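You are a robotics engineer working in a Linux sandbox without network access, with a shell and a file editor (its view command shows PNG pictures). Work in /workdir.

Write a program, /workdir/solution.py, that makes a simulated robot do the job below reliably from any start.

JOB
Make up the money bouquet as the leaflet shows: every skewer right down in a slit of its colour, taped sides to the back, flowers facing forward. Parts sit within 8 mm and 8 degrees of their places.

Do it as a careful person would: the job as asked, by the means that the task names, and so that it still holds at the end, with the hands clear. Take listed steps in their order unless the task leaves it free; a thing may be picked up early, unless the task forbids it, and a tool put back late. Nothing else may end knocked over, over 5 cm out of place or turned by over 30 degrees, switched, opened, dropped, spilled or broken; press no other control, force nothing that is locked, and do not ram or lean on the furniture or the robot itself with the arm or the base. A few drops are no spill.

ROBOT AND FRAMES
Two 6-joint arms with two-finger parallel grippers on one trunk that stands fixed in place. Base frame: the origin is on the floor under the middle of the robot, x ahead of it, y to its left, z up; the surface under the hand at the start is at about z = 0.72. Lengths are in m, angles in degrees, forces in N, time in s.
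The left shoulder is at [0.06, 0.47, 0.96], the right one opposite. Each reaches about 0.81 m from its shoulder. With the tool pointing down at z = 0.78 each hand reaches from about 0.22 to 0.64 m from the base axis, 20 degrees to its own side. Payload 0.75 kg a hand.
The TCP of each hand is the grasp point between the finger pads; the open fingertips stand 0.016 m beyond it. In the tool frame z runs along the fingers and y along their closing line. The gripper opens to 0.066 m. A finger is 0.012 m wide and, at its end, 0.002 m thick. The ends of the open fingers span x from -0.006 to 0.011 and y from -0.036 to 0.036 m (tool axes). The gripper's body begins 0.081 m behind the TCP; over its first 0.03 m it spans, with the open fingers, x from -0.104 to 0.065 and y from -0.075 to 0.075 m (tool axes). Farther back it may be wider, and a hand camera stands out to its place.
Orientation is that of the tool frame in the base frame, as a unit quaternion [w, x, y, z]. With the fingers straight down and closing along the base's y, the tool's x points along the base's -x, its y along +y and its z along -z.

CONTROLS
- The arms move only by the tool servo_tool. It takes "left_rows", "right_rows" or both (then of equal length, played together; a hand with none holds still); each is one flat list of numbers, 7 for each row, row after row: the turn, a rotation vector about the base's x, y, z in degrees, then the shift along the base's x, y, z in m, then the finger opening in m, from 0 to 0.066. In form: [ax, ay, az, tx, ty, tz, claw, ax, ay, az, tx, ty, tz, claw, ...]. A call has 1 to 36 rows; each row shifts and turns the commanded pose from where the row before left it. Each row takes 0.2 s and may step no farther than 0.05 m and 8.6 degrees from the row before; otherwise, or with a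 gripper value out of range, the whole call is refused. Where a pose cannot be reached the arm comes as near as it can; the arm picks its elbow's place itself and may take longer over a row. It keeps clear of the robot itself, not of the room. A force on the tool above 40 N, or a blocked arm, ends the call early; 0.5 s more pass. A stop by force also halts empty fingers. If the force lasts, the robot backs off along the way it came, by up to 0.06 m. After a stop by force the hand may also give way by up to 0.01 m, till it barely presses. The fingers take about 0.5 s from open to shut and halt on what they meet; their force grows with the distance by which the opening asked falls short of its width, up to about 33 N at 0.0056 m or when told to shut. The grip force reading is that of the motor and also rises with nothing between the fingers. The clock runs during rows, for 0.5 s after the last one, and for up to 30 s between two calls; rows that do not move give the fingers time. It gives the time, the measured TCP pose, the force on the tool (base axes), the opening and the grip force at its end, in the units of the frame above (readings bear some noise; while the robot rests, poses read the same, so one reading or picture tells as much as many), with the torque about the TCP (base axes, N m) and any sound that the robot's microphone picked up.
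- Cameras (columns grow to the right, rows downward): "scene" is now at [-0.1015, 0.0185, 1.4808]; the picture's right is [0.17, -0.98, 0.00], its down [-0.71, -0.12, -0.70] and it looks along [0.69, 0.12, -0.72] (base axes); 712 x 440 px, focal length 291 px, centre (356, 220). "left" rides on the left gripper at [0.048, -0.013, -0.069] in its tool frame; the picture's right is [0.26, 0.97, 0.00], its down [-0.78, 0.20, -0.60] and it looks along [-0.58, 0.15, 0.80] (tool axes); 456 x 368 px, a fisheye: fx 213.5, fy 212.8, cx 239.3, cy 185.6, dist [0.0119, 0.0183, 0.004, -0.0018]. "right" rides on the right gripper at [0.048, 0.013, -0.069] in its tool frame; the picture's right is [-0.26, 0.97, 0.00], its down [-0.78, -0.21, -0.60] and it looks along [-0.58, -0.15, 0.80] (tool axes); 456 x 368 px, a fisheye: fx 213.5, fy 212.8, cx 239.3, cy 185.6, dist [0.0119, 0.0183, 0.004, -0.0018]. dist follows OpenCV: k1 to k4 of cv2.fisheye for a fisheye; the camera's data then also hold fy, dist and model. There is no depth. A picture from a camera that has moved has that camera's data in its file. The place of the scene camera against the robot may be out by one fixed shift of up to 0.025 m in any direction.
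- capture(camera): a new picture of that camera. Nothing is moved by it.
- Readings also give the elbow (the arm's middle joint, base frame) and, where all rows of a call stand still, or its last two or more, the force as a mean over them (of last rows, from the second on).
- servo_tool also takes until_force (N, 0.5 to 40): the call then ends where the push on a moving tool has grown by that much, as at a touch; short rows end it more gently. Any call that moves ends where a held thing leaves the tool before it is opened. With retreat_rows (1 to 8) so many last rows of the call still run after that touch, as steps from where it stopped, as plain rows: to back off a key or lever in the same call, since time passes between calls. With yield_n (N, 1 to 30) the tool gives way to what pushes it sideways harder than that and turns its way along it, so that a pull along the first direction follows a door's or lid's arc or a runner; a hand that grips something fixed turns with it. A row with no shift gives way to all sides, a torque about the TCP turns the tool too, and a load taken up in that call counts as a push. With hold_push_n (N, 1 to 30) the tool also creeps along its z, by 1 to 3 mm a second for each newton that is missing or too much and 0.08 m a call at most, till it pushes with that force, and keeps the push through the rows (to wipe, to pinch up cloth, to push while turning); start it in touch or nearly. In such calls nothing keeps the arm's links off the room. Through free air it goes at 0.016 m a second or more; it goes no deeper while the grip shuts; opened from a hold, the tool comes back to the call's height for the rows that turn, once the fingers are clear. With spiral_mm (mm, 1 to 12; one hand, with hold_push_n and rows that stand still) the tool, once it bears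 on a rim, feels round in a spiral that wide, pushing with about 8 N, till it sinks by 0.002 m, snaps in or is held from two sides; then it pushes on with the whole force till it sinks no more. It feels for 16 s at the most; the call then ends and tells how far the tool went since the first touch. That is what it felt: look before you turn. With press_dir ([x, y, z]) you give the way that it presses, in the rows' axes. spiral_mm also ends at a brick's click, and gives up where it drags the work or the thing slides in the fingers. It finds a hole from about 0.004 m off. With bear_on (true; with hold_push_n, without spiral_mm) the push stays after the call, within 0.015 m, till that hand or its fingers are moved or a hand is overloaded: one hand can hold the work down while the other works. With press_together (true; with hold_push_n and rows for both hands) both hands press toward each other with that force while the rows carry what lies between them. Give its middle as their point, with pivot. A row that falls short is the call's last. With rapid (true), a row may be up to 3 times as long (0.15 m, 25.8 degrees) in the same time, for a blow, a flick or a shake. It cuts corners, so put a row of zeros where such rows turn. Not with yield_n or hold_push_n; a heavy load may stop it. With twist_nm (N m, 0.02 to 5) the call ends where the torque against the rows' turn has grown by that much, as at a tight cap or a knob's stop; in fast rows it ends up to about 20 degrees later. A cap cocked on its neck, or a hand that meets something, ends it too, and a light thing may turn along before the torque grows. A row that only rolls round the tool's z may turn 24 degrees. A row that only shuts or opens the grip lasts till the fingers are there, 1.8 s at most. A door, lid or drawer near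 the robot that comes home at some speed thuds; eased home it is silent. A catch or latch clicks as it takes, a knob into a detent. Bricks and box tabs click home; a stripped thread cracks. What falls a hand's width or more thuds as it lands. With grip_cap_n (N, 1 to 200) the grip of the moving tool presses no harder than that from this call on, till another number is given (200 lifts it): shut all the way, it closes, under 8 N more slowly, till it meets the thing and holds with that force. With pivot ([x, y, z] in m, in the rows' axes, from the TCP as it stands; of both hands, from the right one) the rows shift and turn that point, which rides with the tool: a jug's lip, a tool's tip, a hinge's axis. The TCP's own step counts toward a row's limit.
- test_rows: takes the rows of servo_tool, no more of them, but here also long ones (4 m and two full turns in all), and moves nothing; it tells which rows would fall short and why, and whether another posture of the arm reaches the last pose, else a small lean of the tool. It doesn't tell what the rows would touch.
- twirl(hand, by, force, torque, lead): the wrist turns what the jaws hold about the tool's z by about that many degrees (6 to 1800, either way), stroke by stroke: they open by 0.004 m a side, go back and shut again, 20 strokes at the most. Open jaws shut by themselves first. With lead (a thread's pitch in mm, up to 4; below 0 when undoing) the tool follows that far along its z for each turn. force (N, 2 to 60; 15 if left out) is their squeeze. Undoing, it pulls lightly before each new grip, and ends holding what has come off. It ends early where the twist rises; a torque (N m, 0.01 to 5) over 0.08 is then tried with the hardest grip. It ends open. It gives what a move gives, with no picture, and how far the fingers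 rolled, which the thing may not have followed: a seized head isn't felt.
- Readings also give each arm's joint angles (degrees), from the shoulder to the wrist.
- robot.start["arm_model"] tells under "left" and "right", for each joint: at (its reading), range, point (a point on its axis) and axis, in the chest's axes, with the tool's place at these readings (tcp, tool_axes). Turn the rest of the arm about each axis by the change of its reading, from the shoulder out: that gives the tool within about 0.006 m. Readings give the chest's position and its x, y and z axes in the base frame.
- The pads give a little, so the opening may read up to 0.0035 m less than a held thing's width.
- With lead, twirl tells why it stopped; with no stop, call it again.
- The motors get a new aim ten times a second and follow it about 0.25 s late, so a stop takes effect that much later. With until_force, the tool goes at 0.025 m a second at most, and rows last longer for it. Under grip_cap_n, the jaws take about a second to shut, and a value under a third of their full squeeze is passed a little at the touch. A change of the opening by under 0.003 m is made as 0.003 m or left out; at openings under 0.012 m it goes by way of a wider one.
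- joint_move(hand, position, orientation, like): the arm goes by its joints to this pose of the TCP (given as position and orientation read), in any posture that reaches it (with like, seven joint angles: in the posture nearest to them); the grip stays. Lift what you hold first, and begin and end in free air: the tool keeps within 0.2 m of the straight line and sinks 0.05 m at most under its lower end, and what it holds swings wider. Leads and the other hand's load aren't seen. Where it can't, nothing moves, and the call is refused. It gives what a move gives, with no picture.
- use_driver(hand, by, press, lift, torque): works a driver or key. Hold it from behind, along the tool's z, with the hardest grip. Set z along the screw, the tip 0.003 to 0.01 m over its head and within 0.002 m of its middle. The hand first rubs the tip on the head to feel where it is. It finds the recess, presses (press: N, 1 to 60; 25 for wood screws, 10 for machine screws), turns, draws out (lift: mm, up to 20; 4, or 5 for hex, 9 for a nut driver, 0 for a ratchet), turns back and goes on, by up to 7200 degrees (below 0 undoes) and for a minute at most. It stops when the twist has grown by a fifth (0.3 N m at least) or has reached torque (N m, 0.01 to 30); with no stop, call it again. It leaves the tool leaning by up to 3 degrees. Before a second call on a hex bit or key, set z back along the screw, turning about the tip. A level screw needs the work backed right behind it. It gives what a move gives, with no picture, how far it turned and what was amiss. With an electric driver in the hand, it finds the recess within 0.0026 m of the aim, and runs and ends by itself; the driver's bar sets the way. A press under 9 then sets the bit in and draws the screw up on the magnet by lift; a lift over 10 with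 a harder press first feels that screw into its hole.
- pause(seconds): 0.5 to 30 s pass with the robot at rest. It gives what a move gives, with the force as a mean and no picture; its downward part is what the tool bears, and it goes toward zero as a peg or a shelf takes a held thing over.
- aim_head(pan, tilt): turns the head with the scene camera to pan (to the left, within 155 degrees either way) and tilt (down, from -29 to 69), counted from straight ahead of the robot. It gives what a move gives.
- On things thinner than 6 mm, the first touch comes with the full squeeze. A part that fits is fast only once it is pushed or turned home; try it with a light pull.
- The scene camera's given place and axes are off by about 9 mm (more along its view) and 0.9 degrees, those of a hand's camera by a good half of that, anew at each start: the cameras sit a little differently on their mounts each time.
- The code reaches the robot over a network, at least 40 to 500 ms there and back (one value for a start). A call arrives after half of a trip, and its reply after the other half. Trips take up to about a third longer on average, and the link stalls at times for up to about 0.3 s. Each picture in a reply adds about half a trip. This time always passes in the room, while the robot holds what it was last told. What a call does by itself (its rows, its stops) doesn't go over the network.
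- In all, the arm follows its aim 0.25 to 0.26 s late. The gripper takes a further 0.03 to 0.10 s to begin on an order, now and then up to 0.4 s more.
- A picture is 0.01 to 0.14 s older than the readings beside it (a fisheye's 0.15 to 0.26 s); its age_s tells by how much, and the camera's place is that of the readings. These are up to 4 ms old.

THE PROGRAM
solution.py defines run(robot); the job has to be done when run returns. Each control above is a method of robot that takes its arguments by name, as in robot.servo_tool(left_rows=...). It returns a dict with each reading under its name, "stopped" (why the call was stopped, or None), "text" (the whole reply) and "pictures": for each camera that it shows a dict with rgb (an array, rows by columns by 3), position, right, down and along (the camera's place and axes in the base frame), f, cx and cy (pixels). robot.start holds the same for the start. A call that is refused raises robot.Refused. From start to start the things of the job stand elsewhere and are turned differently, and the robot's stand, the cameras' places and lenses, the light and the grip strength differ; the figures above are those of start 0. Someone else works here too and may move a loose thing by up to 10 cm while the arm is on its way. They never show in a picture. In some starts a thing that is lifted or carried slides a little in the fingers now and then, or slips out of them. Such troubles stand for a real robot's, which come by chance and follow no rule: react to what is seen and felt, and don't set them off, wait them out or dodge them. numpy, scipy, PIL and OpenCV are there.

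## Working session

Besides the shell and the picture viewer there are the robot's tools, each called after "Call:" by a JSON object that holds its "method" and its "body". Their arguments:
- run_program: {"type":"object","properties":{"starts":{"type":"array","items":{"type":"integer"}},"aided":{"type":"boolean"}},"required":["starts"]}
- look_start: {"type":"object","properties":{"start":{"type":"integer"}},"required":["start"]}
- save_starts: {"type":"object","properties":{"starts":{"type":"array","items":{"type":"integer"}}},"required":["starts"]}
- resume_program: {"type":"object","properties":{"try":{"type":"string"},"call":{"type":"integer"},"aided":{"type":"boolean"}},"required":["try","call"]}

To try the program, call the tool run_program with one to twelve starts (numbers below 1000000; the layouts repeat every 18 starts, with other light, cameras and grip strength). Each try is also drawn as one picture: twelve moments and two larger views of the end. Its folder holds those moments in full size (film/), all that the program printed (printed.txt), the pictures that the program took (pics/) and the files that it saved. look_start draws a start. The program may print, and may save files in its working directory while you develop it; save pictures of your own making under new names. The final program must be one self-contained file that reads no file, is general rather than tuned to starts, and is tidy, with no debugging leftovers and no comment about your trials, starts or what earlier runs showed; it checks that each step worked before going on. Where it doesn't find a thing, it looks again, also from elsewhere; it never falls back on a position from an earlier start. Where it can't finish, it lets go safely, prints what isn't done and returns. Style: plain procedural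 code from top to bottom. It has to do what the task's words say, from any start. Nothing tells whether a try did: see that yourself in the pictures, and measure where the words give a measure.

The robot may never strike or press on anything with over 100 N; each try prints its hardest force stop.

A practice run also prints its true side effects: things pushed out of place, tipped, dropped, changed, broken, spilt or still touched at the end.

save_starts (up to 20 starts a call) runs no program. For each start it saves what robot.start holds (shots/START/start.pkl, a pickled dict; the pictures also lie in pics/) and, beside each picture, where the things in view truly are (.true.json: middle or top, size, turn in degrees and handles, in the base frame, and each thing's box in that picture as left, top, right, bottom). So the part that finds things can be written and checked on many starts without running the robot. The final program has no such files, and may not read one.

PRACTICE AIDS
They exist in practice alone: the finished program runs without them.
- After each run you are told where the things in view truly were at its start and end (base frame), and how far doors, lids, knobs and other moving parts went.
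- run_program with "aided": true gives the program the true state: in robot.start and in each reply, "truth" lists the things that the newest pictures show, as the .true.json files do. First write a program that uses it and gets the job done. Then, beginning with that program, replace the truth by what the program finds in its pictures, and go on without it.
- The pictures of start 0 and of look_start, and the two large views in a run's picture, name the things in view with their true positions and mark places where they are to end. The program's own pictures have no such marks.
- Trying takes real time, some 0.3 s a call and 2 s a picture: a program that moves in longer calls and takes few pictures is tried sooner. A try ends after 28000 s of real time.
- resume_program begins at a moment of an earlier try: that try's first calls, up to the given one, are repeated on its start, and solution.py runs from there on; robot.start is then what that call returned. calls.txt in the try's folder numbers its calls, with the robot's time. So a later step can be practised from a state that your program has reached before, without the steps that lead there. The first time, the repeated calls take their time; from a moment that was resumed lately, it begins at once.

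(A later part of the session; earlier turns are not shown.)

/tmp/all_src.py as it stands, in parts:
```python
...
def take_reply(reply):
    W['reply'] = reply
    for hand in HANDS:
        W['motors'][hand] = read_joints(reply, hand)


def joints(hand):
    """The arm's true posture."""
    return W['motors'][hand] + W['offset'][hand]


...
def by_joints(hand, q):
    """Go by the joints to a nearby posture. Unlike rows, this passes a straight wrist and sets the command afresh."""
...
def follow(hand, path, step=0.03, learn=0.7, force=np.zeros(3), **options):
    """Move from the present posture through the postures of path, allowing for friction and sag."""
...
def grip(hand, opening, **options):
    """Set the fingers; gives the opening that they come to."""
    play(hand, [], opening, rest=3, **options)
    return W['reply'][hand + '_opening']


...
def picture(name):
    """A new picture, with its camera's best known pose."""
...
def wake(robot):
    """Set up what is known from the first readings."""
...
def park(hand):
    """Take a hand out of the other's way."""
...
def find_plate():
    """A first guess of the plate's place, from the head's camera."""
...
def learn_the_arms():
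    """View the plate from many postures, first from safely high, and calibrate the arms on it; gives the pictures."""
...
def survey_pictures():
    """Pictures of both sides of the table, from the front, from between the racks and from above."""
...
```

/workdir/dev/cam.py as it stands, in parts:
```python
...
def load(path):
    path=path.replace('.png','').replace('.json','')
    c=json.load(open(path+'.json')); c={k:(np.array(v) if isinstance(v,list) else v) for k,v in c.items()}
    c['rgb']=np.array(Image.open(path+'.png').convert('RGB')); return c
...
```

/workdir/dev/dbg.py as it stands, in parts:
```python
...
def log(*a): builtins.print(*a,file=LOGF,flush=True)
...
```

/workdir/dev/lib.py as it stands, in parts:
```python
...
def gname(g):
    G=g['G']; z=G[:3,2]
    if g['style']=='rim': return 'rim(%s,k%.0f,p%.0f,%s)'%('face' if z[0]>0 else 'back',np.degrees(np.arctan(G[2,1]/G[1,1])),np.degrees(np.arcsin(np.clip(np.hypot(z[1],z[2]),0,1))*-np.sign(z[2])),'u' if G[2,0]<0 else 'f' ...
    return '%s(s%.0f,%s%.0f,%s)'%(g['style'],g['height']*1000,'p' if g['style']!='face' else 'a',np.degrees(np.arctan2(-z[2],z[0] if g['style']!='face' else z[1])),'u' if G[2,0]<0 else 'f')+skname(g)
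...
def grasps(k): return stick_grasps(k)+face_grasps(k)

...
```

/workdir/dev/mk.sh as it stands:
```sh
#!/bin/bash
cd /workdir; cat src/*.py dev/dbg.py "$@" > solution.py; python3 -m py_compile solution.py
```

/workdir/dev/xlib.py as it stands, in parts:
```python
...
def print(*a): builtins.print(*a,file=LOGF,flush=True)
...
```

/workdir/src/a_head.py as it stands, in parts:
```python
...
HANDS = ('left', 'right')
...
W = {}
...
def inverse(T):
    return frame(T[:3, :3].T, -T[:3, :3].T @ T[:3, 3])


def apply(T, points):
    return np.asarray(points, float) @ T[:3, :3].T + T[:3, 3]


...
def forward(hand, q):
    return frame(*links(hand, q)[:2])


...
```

```bash
cd /workdir && cat dev/lg.sh; awk '/CHECK.*slit 4/{f=1} f{print; n++} n>40{exit}' runs/036_start36/log.txt | cut -c1-260
```

```text
#!/bin/bash
# lg.sh RUN from to : log between slits, shortened
awk -v a="slit $2 t" -v b="slit $3 t" 'index($0,"CHECK")&&index($0,b){exit} index($0,"CHECK")&&index($0,a){p=1} p' /workdir/runs/$1/log.txt | grep -v "^  jm\|^  add" | sed 's/np.float64//; s/true-est/Δ/; s/\[ */[/g; s/  */ /g; s/; the commanded pose is now the measured one//' | uniq | cut -c1-${4:-200}
CHECK 418 slit 4 t 871.9 real 649 cpu 48 pic 67
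  examine l True pic 67-68 rot [ 0.1 -0.9] tip [ 3.  -2.3  0. ] sd 0.6 6.0 22 true-est [-0.1  1.4  2. ] tilt 1/1 yaw -90
 PICK note ('left', 2.5, 'face(s151,a150,u) > front(s49,p35,u)')
  grip l 0.003 33.0
  slide to 18: -13 3 23 aside [ 5.5 -1.6]
 PASS l face(s151,a150,u) > front(s49,p35,u) call 440
STOPPED 921.4 servo_tool stopped in row 10 (left hand): the held thing left the tool; the commanded pose is now the measured one [] call 443
!! pink slit: it has slipped out of the fingers t 924.6 pic 68 call 446
  loose note 0 pic 68
  loose note 2 0.12 [-164.8  105.6    2.1] 0.12 [-153.8  154.2   14.1] pic 70
  loose note 3 0.12 [-200.6    6.6    5.6] 0.09 [-124.4   53.9    5.6] pic 73
  settle False
  settle False
  loose note 3 0.10 [-158.2   20.9   -6.4] 0.09 [-195.7   29.9    5.6] pic 76
  settle False
  settle False
  loose note 4 0.10 [-121.8  228.5   20. ] 0.10 [-197.9  312.1   32. ] pic 78
  loose note 3 0.11 [-69.  359.8  23. ] 0.11 [-49.7 235.2  14.1] pic 81
  settle False
  settle ('UP', 'tape 0.21 body 0.08', 'true-est [ 119.  -262.1   43.9] tilt 33/81 yaw -82')
  add note [  8.2 431.3  11.3]
  examine l False pic 82-81  true-est [ 119.  -262.1   43.9] tilt 33/81 yaw -82
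!! pink slit: it is not where it was t 1000.6 pic 81 call 488
  loose note 0 pic 81
  loose note 2 0.15 [-98.1 301.9 -16. ] 0.13 [-52.  317.8  -1. ] pic 83
  loose note 3 0.23 [ 42.8 416.    5.6] 0.19 [  7.6 420.4   2.1] pic 86
  settle False
  settle False
  loose note 3 0.26 [ 65.7 446.4 -33.9] 0.21 [ 23.7 403.1  11. ] pic 89
  settle False
  settle ('down', 'tape 0.46 body 0.23', 'true-est [ -44.9 -370.5  149. ] tilt 33/124 yaw -82')
  add note [144.  539.6  -5.1]
  examine l False pic 90-89  true-est [ -44.9 -370.5  149. ] tilt 33/124 yaw -82
!! pink slit: it is not where it was t 1051.5 pic 89 call 514
  loose note 0 pic 89
  loose note 0 pic 89
  loose note 0 pic 89
  loose note 2 0.09 [ 79.9 175.7  11. ] 0.09 [192.8 252.6  32. ] pic 91
  loose note 2 0.09 [ 79.9 175.7  11. ] 0.09 [192.8 252.6  32. ] pic 91
  loose note 2 0.09 [ 79.9 175.7  11. ] 0.09 [192.8 252.6  32. ] pic 91
  loose note 4 0.13 [133.5 134.1  32. ] 0.11 [141.5  98.5  17. ] pic 93
```

```bash
cd /workdir && cat dev/lib.py; ls dev
```

```text
import sys,glob,json,pickle,time,os
_src=''.join(open(f).read() for f in sorted(glob.glob('/workdir/src/*.py')))
open('/tmp/all_src.py','w').write(_src)
exec(compile(_src,'/tmp/all_src.py','exec'))
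from PIL import Image
np.set_printoptions(precision=2,suppress=True,linewidth=200)
def load(path):
    path=path.replace('.png','').replace('.json','')
    c=json.load(open(path+'.json')); c={k:(np.array(v) if isinstance(v,list) else v) for k,v in c.items()}
    c['rgb']=np.array(Image.open(path+'.png').convert('RGB')); c['image']=c['rgb'].astype(np.float32); c['camera']=given_camera(c); c['file']=path; return c
def show(im,scale=1,out='/workdir/pics/z.png'):
    im=np.clip(im,0,255).astype(np.uint8)
    if scale!=1: im=cv2.resize(im,None,fx=scale,fy=scale,interpolation=cv2.INTER_CUBIC)
    Image.fromarray(im).save(out)
def tile(ims,cols):
    h=max(i.shape[0] for i in ims); w=max(i.shape[1] for i in ims); M=np.zeros((h*((len(ims)+cols-1)//cols),w*cols,3),np.uint8)
    for k,i in enumerate(ims):
        i=np.clip(i,0,255); i=np.dstack([i]*3) if i.ndim==2 else i
        M[(k//cols)*h:(k//cols)*h+i.shape[0],(k%cols)*w:(k%cols)*w+i.shape[1]]=i
    return M
def dots(im,uv,col,scale=1,r=1):
    for u in np.reshape(uv,(-1,2)):
        if np.all(abs(u)<3000): cv2.circle(im,tuple(np.round(((u+0.5)*scale-0.5)*16).astype(int)),r*16,col,-1,cv2.LINE_AA,4)
def big(pic,scale): return cv2.resize(pic['rgb'],None,fx=scale,fy=scale,interpolation=cv2.INTER_CUBIC)
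def runlog(run):
    """(pic file, last reply) pairs from an xlib log"""
    L=pickle.load(open(f'/workdir/runs/{run}/log.pkl','rb')); files=[f for f in sorted(glob.glob(f'/workdir/runs/{run}/pics/*.png')) if '/000_' not in f]
    out=[]; last=None
    for t,r in L:
        if t=='move': last=r
        if t.startswith('cap'): out.append((files[len(out)],last))
    return out
def fresh(start):
    s=pickle.load(open(f'/workdir/shots/{start}/start.pkl','rb'))
    W.update(offset={h:np.zeros(6) for h in HANDS},mount_error={h:np.zeros(6) for h in HANDS},views=[],last_seen={},shadows={},bound_for={h:[] for h in HANDS},mount={h:inverse(forward(h,read_joints(s,h)))@given_camera(s['pictures'][h]) for h in HANDS})
    return s
def recpics(run):
    """pictures of a dbg run, with calibrated cameras and both tool poses"""
    run=(glob.glob(f'/workdir/runs/{run}') or glob.glob(f'/workdir/runs/{run}*'))[0]; REC,w=pickle.load(open(run+'/rec.pkl','rb')); W.update(w)
    files=[f for f in sorted(glob.glob(run+'/pics/*.png'),key=lambda f:int(f.split('/')[-1].split('_')[0])) if '/000_' not in f]; out=[]
    for f,r in zip(files,[r for r in REC if r[0]=='pic']):
        p=load(f); p['name']=r[1]; p['tools']=r[3]; p['extra']=r[4]
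        if r[2] is not None: p['camera']=r[2]
        elif r[1] in HANDS: p['camera']=r[3][r[1]]@camera_in_tool(r[1])
        p['open']=unhidden(p,r[3],r[4]['claws']) if r[1] in HANDS else np.ones(p['image'].shape[:2],np.float32)
        out.append(p)
    return out
def rectify(p,T,xr,yr,cell,tick=0.02):
    """plane z=0 of frame T; columns x, rows -y"""
    X,Y=np.meshgrid(np.arange(*xr,cell),np.arange(yr[1],yr[0],-cell)); im=sample(p['image'],project(p,apply(T,np.dstack([X,Y,0*X])))); im=np.ascontiguousarray((255*(np.clip(im,0,255)/255)**0.6).astype(np.uint8)); ov=im.copy()
    for x in np.arange(np.ceil(xr[0]/tick)*tick,xr[1],tick): u=int(round((x-xr[0])/cell)); cv2.line(ov,(u,0),(u,9999),(255,255,0) if abs(x)<1e-6 else (0,255,255),1); cv2.putText(im,'%d'%round(x*1000),(u+1,10),0,0.35,(255,0,0)); cv2.putText(ov,'%d'%round(x*1000),(u+1,10),0,0.35,(255,0,0))
    for y in np.arange(np.ceil(yr[0]/tick)*tick,yr[1],tick): v=int(round((yr[1]-y)/cell)); cv2.line(ov,(0,v),(9999,v),(255,255,0) if abs(y)<1e-6 else (0,255,255),1); cv2.putText(im,'%d'%round(y*1000),(1,v-1),0,0.35,(255,0,0)); cv2.putText(ov,'%d'%round(y*1000),(1,v-1),0,0.35,(255,0,0))
    return cv2.addWeighted(im,0.7,ov,0.3,0)
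NAMES={'banknote':'note','yellow w':'wafers','green cr':'crackers','purple sweet on':'sweet','black ow':'owl','blue gre':'greeting','red silk':'red daisy','orange s':'orange daisy'}
def truths(start):
    seen={}
    for f in glob.glob(f'/workdir/shots/{start}/pics/*.true.json'):
        t=json.load(open(f))
        for x in (t if isinstance(t,list) else t['things']): seen[x['name'],tuple(x['centre'])]=x
    return list(seen.values())
def true_part(t):
    kind=next((v for k,v in NAMES.items() if t['name'].startswith(k)),None)
    if not kind: return None
    _,L,b,w,th=KINDS[kind]
    R=spin(2,t['yaw']+90)@spin(1,-t['tilt'] if t['tilt']>30 else 0)
    return dict(kind=kind,hand=None,slit=None,tried=[],sunk=RACK_DEPTH*(t['tilt']<30),pose=frame(R,t['centre'])@frame(p=(th/2-0.0015,0,-L/2)))
def true_world(start):
    s=fresh(start); T=truths(start); f=next((t['centre'] for t in T if t['name'].startswith('wrapped')),None) or np.array(min((t['centre'] for t in T if 'note' in t['name']),key=first))+(0.193,-0.235,0)
    W['plate']=frame(p=(f[0]-0.049,f[1],0.8)); W['parts']=sorted([p for p in map(true_part,T) if p],key=lambda p:p['pose'][0,3]); P=W['plate']
    W['racks']=[box(P,(-0.162,-0.32,-0.1),(0.12,-0.205,-0.045)),box(P,(-0.162,0.215,-0.1),(0.12,0.3,-0.045)),box(P,(-0.25,0.37,-0.1),(0.3,1,0.06))]
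    W['motors']={h:read_joints(s,h) for h in HANDS}; W['reply']=s; return s
def gname(g):
    G=g['G']; z=G[:3,2]
    if g['style']=='rim': return 'rim(%s,k%.0f,p%.0f,%s)'%('face' if z[0]>0 else 'back',np.degrees(np.arctan(G[2,1]/G[1,1])),np.degrees(np.arcsin(np.clip(np.hypot(z[1],z[2]),0,1))*-np.sign(z[2])),'u' if G[2,0]<0 else 'f')
    return '%s(s%.0f,%s%.0f,%s)'%(g['style'],g['height']*1000,'p' if g['style']!='face' else 'a',np.degrees(np.arctan2(-z[2],z[0] if g['style']!='face' else z[1])),'u' if G[2,0]<0 else 'f')+skname(g)
def skname(g): return '' if 'skew' not in g else '<%.0f,%.0f>'%tuple(np.degrees(rotvec(g['skew'][:3,:3]))[[0,2]])

def true_parts(P):
    """true parts at the start, in the calibrated frame"""
    tr={}
    for p in P[::-1]:
        for t in p['extra'].get('truth') or []:
            if 'carton' not in t['name']: tr[t['name'],tuple(np.round(t['centre'],2)) if 'note' in t['name'] else 0]=t
    foot=[t for t in tr.values() if t['name'].startswith('wrapped')][0]['centre']; off=W['plate'][:3,3]-(foot[0]-0.049,foot[1],0.797)
    parts=[q for q in map(true_part,tr.values()) if q]
    for q in parts: q['pose']=shifted(q['pose'],off)
    return parts

def grasps(k): return stick_grasps(k)+face_grasps(k)

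def state_at(run,i,first_pic=None):
    """the world as at picture i, with the examine that ended there applied"""
    P=recpics(run); REC,w=pickle.load(open('/workdir/runs/%s/rec.pkl'%run,'rb')); e=P[i]['extra']
    W.update(parts=e['parts'],motors=e['motors'],plate=e['plate'],reply={h+'_opening':e['claws'][h] for h in HANDS},shadows={},bound_for={h:[] for h in HANDS}); W.pop('routes',None)
    W['grasps']={k:grasps(k) for k in KINDS}
    F=[r for r in REC if r[0]=='find' and (first_pic or i)<=r[1]<=i]; kind,G=F[-1][4],F[-1][3]
    part=min((q for q in e['parts'] if q['kind']==kind),key=lambda q:norm(pose_of(q)[:3,3]-G[:3,3]))
    set_pose(part,fit_stick(kind,G,[(r[2][:3,3],r[8]) for r in F if r[8]],F[-1][6]/3,F[-1][7]/3)[0])
    return part
bad.py
cal.pkl
cal2.pkl
cals.py
cam.py
dbg.py
dp.py
dv.py
e1.py
e2.py
e3.py
ed.py
finds.py
kin.py
lg.sh
lib.py
lv.py
mk.sh
mont.py
mv.py
p0.pkl
p1.pkl
p2.pkl
plate.npy
pv.py
rim.npy
st.py
state.py
stops.py
sum.py
sv.py
sv2.py
t1.py
t10.py
t11.py
t2.py
t3.py
t4.py
t5.py
t6.py
t7.py
t8.py
t9.py
u1.py
u10.py
u11.py
u12.py
u2.py
u3.py
u4.py
u5.py
u6.py
u7.py
u8.py
u9.py
v1.py
v2.py
v2b.py
v3.py
v4.py
v5.py
v6.py
v7.py
v8.py
v9.py
views.pkl
w1.py
w10.py
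w11.py
w12.py
w13.py
w14.py
w2.py
w3.py
w4.py
w5.py
w6.py
w7.py
w8.py
w9.py
x1.py
x2.py
x3.py
x4.py
x5.py
x6.py
x7.py
x8.py
x9.py
xlib.py
y1.py
y2.py
y3.py
zoom.py
```

```bash
cd /workdir && cat > dev/tr.py <<'EOF'
"""tr.py RUN name from to: truths over time"""
import pickle,sys,numpy as np
np.set_printoptions(precision=0,suppress=True,linewidth=200)
REC,w=pickle.load(open('/workdir/runs/%s/rec.pkl'%sys.argv[1],'rb')); P=[r for r in REC if r[0]=='pic']; o=w['plate'][:3,3]; seen=set()
for i in range(int(sys.argv[3]),min(int(sys.argv[4]),len(P))):
    e=P[i][4]
    for t in e['truth'] or []:
        key=(t['name'],tuple(np.round(np.array(t['centre'])*300)))
        if sys.argv[2] in t['name'] and key not in seen:
            seen.add(key); print(i,e['time'],t['name'][:14],(np.array(t['centre'])-o)*1000,t['tilt'],t['yaw'])
EOF
python3 dev/tr.py 036_start36 note 66 400; sed -n 436,450p runs/036_start36/calls.txt | cut -c1-200
```

```text
66 871.9 banknote on a  [54. -1. 85.] 13 -89.0
66 871.9 banknote on a  [45. 46. 81.] 20 -86.0
66 871.9 banknote on a  [ 46. -46.  81.] 20 -93.0
66 871.9 banknote on a  [34. 88. 72.] 33 -82.0
66 871.9 banknote on a  [ 94. 234.  49.] 1 -90.0
69 928.6 banknote on a  [-291.  312. -798.] 90 69.0
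260 2580.7 banknote on a  [53.  0. 85.] 13 -90.0
269 2737.2 banknote on a  [36. 87. 72.] 33 -83.0
286 3011.2 banknote on a  [37. 88. 72.] 33 -83.0
436 904.3 s servo_tool
437 905.5 s servo_tool
438 907.1 s servo_tool
439 908.7 s servo_tool
440 910.3 s servo_tool
441 917.5 s servo_tool
442 918.8 s joint_move
443 921.4 s servo_tool
444 922.2 s joint_move
445 923.6 s servo_tool
446 924.6 s servo_tool
447 927.8 s servo_tool
448 928.6 s servo_tool
449 928.7 s capture
450 931.9 s servo_tool
```

View /workdir/runs/036_start36/film.png

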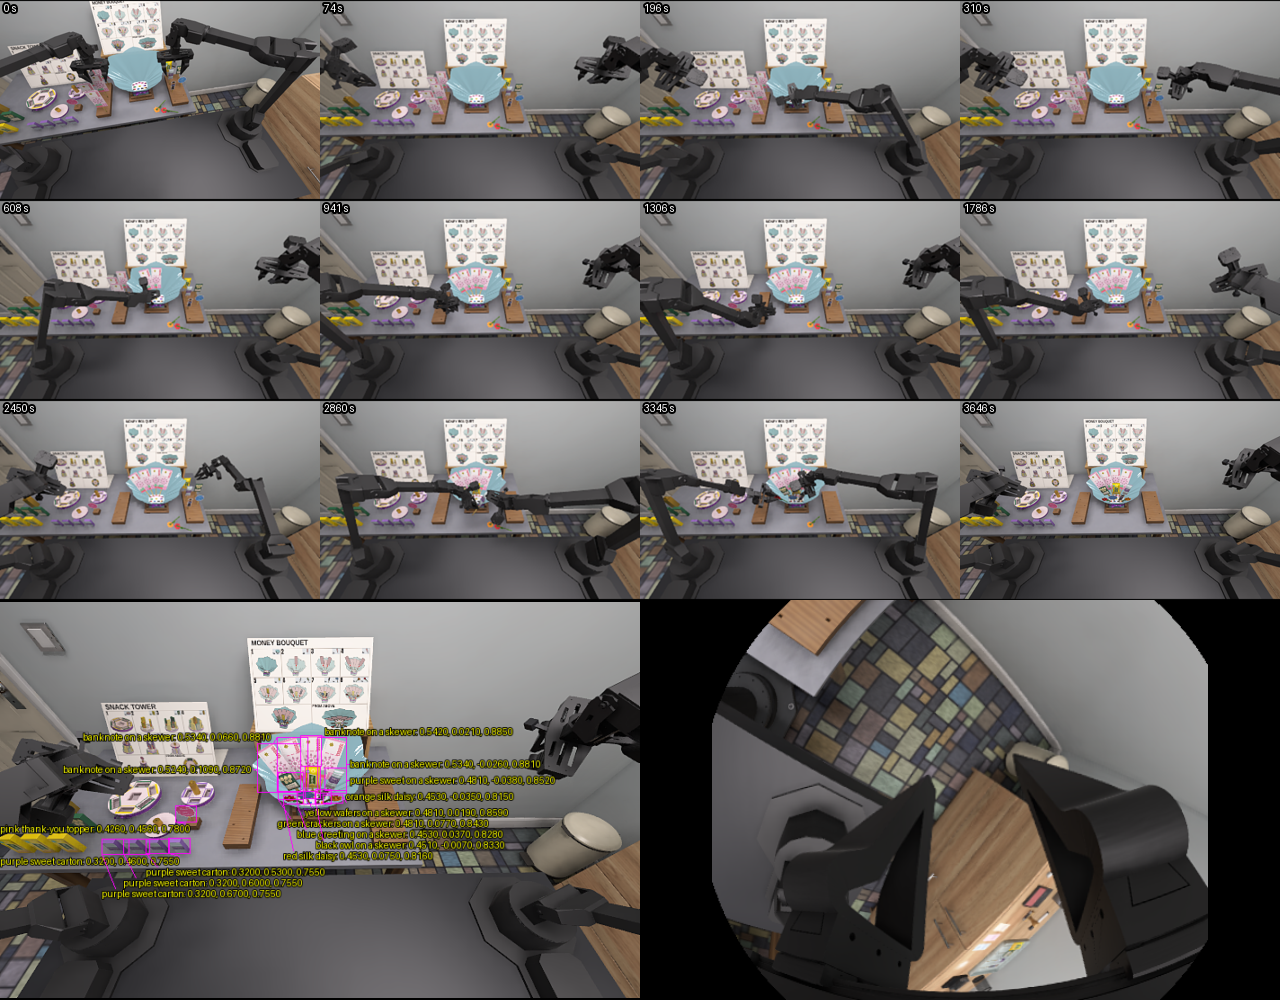

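```bash
cd /workdir && cat > dev/z1.py <<'EOF'
exec(open('/workdir/dev/lib.py').read())
run,i=sys.argv[1],int(sys.argv[2])
REC,w=pickle.load(open('/workdir/runs/%s/rec.pkl'%run,'rb')); W.update(w)
idx=[k for k,r in enumerate(REC) if r[0]=='pic']; e=REC[idx[i]][4]
g=[g for g in grasps('note') if gname(g)==sys.argv[3]][0]; hold=inverse(g['G'])
np.set_printoptions(precision=0)
for r in REC[idx[i]:idx[i+1]]:
    if r[0]=='move':
        _,hand,b,goal,cmd,motors,way,off,F,Tq,ok=r
        for q in (b,motors+off,goal):
            T=inverse(W['plate'])@forward(hand,q)@hold
            print(hand[0],'tip',T[:3,3]*1000,'top',apply(T,(0,0,0.246))*1000,np.degrees(q),end=' | ')
        print(ok)
EOF
OPENBLAS_NUM_THREADS=1 python3 dev/z1.py 036_start36 68 'face(s151,a150,u)'
```

```text
l tip [ 71. 349. -76.] top [ 75. 242. 146.] [  9.  24. 104.  51.  30. -98.] | l tip [ 99. 282. -47.] top [ 95. 280. 199.] [  -2.   44.   72.   62.   79. -114.] | l tip [ 99. 281. -45.] top [ 95. 281. 201.] [  -2.   44.   71.   62.   79. -114.] | True
l tip [ 99. 282. -47.] top [ 95. 280. 199.] [  -2.   44.   72.   62.   79. -114.] | l tip [ 97. 258. -61.] top [ 94. 257. 185.] [   0.   45.   72.   63.   76. -114.] | l tip [ 99. 258. -59.] top [ 95. 258. 187.] [   0.   45.   72.   63.   76. -114.] | True
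l tip [ 99. 234. -73.] top [ 96. 233. 173.] [   3.   46.   72.   64.   73. -114.] | l tip [ 99. 233. -57.] top [ 97. 232. 189.] [   3.   45.   71.   64.   74. -112.] | l tip [ 99. 234. -60.] top [ 96. 233. 186.] [   3.   45.   72.   64.   74. -113.] | True
l tip [ 99. 233. -57.] top [ 97. 232. 189.] [   3.   45.   71.   64.   74. -112.] | l tip [ 99. 232. -41.] top [ 95. 232. 205.] [   3.   43.   71.   63.   75. -111.] | l tip [ 98. 234. -44.] top [ 96. 233. 202.] [   3.   44.   71.   63.   75. -111.] | True
l tip [ 99. 232. -41.] top [ 95. 232. 205.] [   3.   43.   71.   63.   75. -111.] | l tip [104. 232. -22.] top [ 96. 232. 224.] [   3.   42.   70.   63.   76. -109.] | l tip [ 98. 234. -28.] top [ 96. 233. 218.] [   3.   42.   71.   63.   76. -109.] | True
l tip [104. 232. -22.] top [ 96. 232. 224.] [   3.   42.   70.   63.   76. -109.] | l tip [-28. 256.  -0.] top [-12. 170. 229.] [ 29.   3. 120.  14.  13. -34.] | l tip [-27. 258.  -1.] top [-12. 171. 228.] [ 29.   3. 120.  15.  13. -35.] | True
l tip [-107.   86.  -15.] top [-147.  123.  224.] [ 45.   7. 143. -11. -43.   3.] | l tip [-108.   87.  -17.] top [-147.  123.  223.] [ 45.   7. 143. -11. -42.   3.] | l tip [-107.   86.  -15.] top [-147.  123.  224.] [ 45.   7. 143. -11. -43.   3.] | True
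l tip [-108.   87.  -17.] top [-147.  123.  223.] [ 45.   7. 143. -11. -42.   3.] | l tip [-52. 211. -62.] top [-192.  172.  137.] [ 22.  10. 141. -74. -40.  -8.] | l tip [-54. 211. -63.] top [-192.  173.  137.] [ 22.  10. 142. -73. -40.  -8.] | True
```

```bash
cd /workdir && cat > dev/y4.py <<'EOF'
LIMIT=2500
def experiment(robot):
    wake(robot)
    for hand in HANDS:
        by_joints(hand, joints(hand))
        follow(hand, [joints(hand) - (0, 0.22, 0, 0, 0, 0)], learn=0)
        grip(hand, 0.04)
    W['plate'] = find_plate()
    pictures=learn_the_arms(); log('cal',len(pictures),[p['index'] for p in pictures])
    for _ in range(3):
        p=survey_pictures(); log('round',[q['index'] for q in p])
    for hand in HANDS: park(hand)
    picture('scene')
    take_reply(robot.aim_head(pan=150,tilt=0))
EOF
bash dev/mk.sh dev/y4.py
```

```text
(no output)
```

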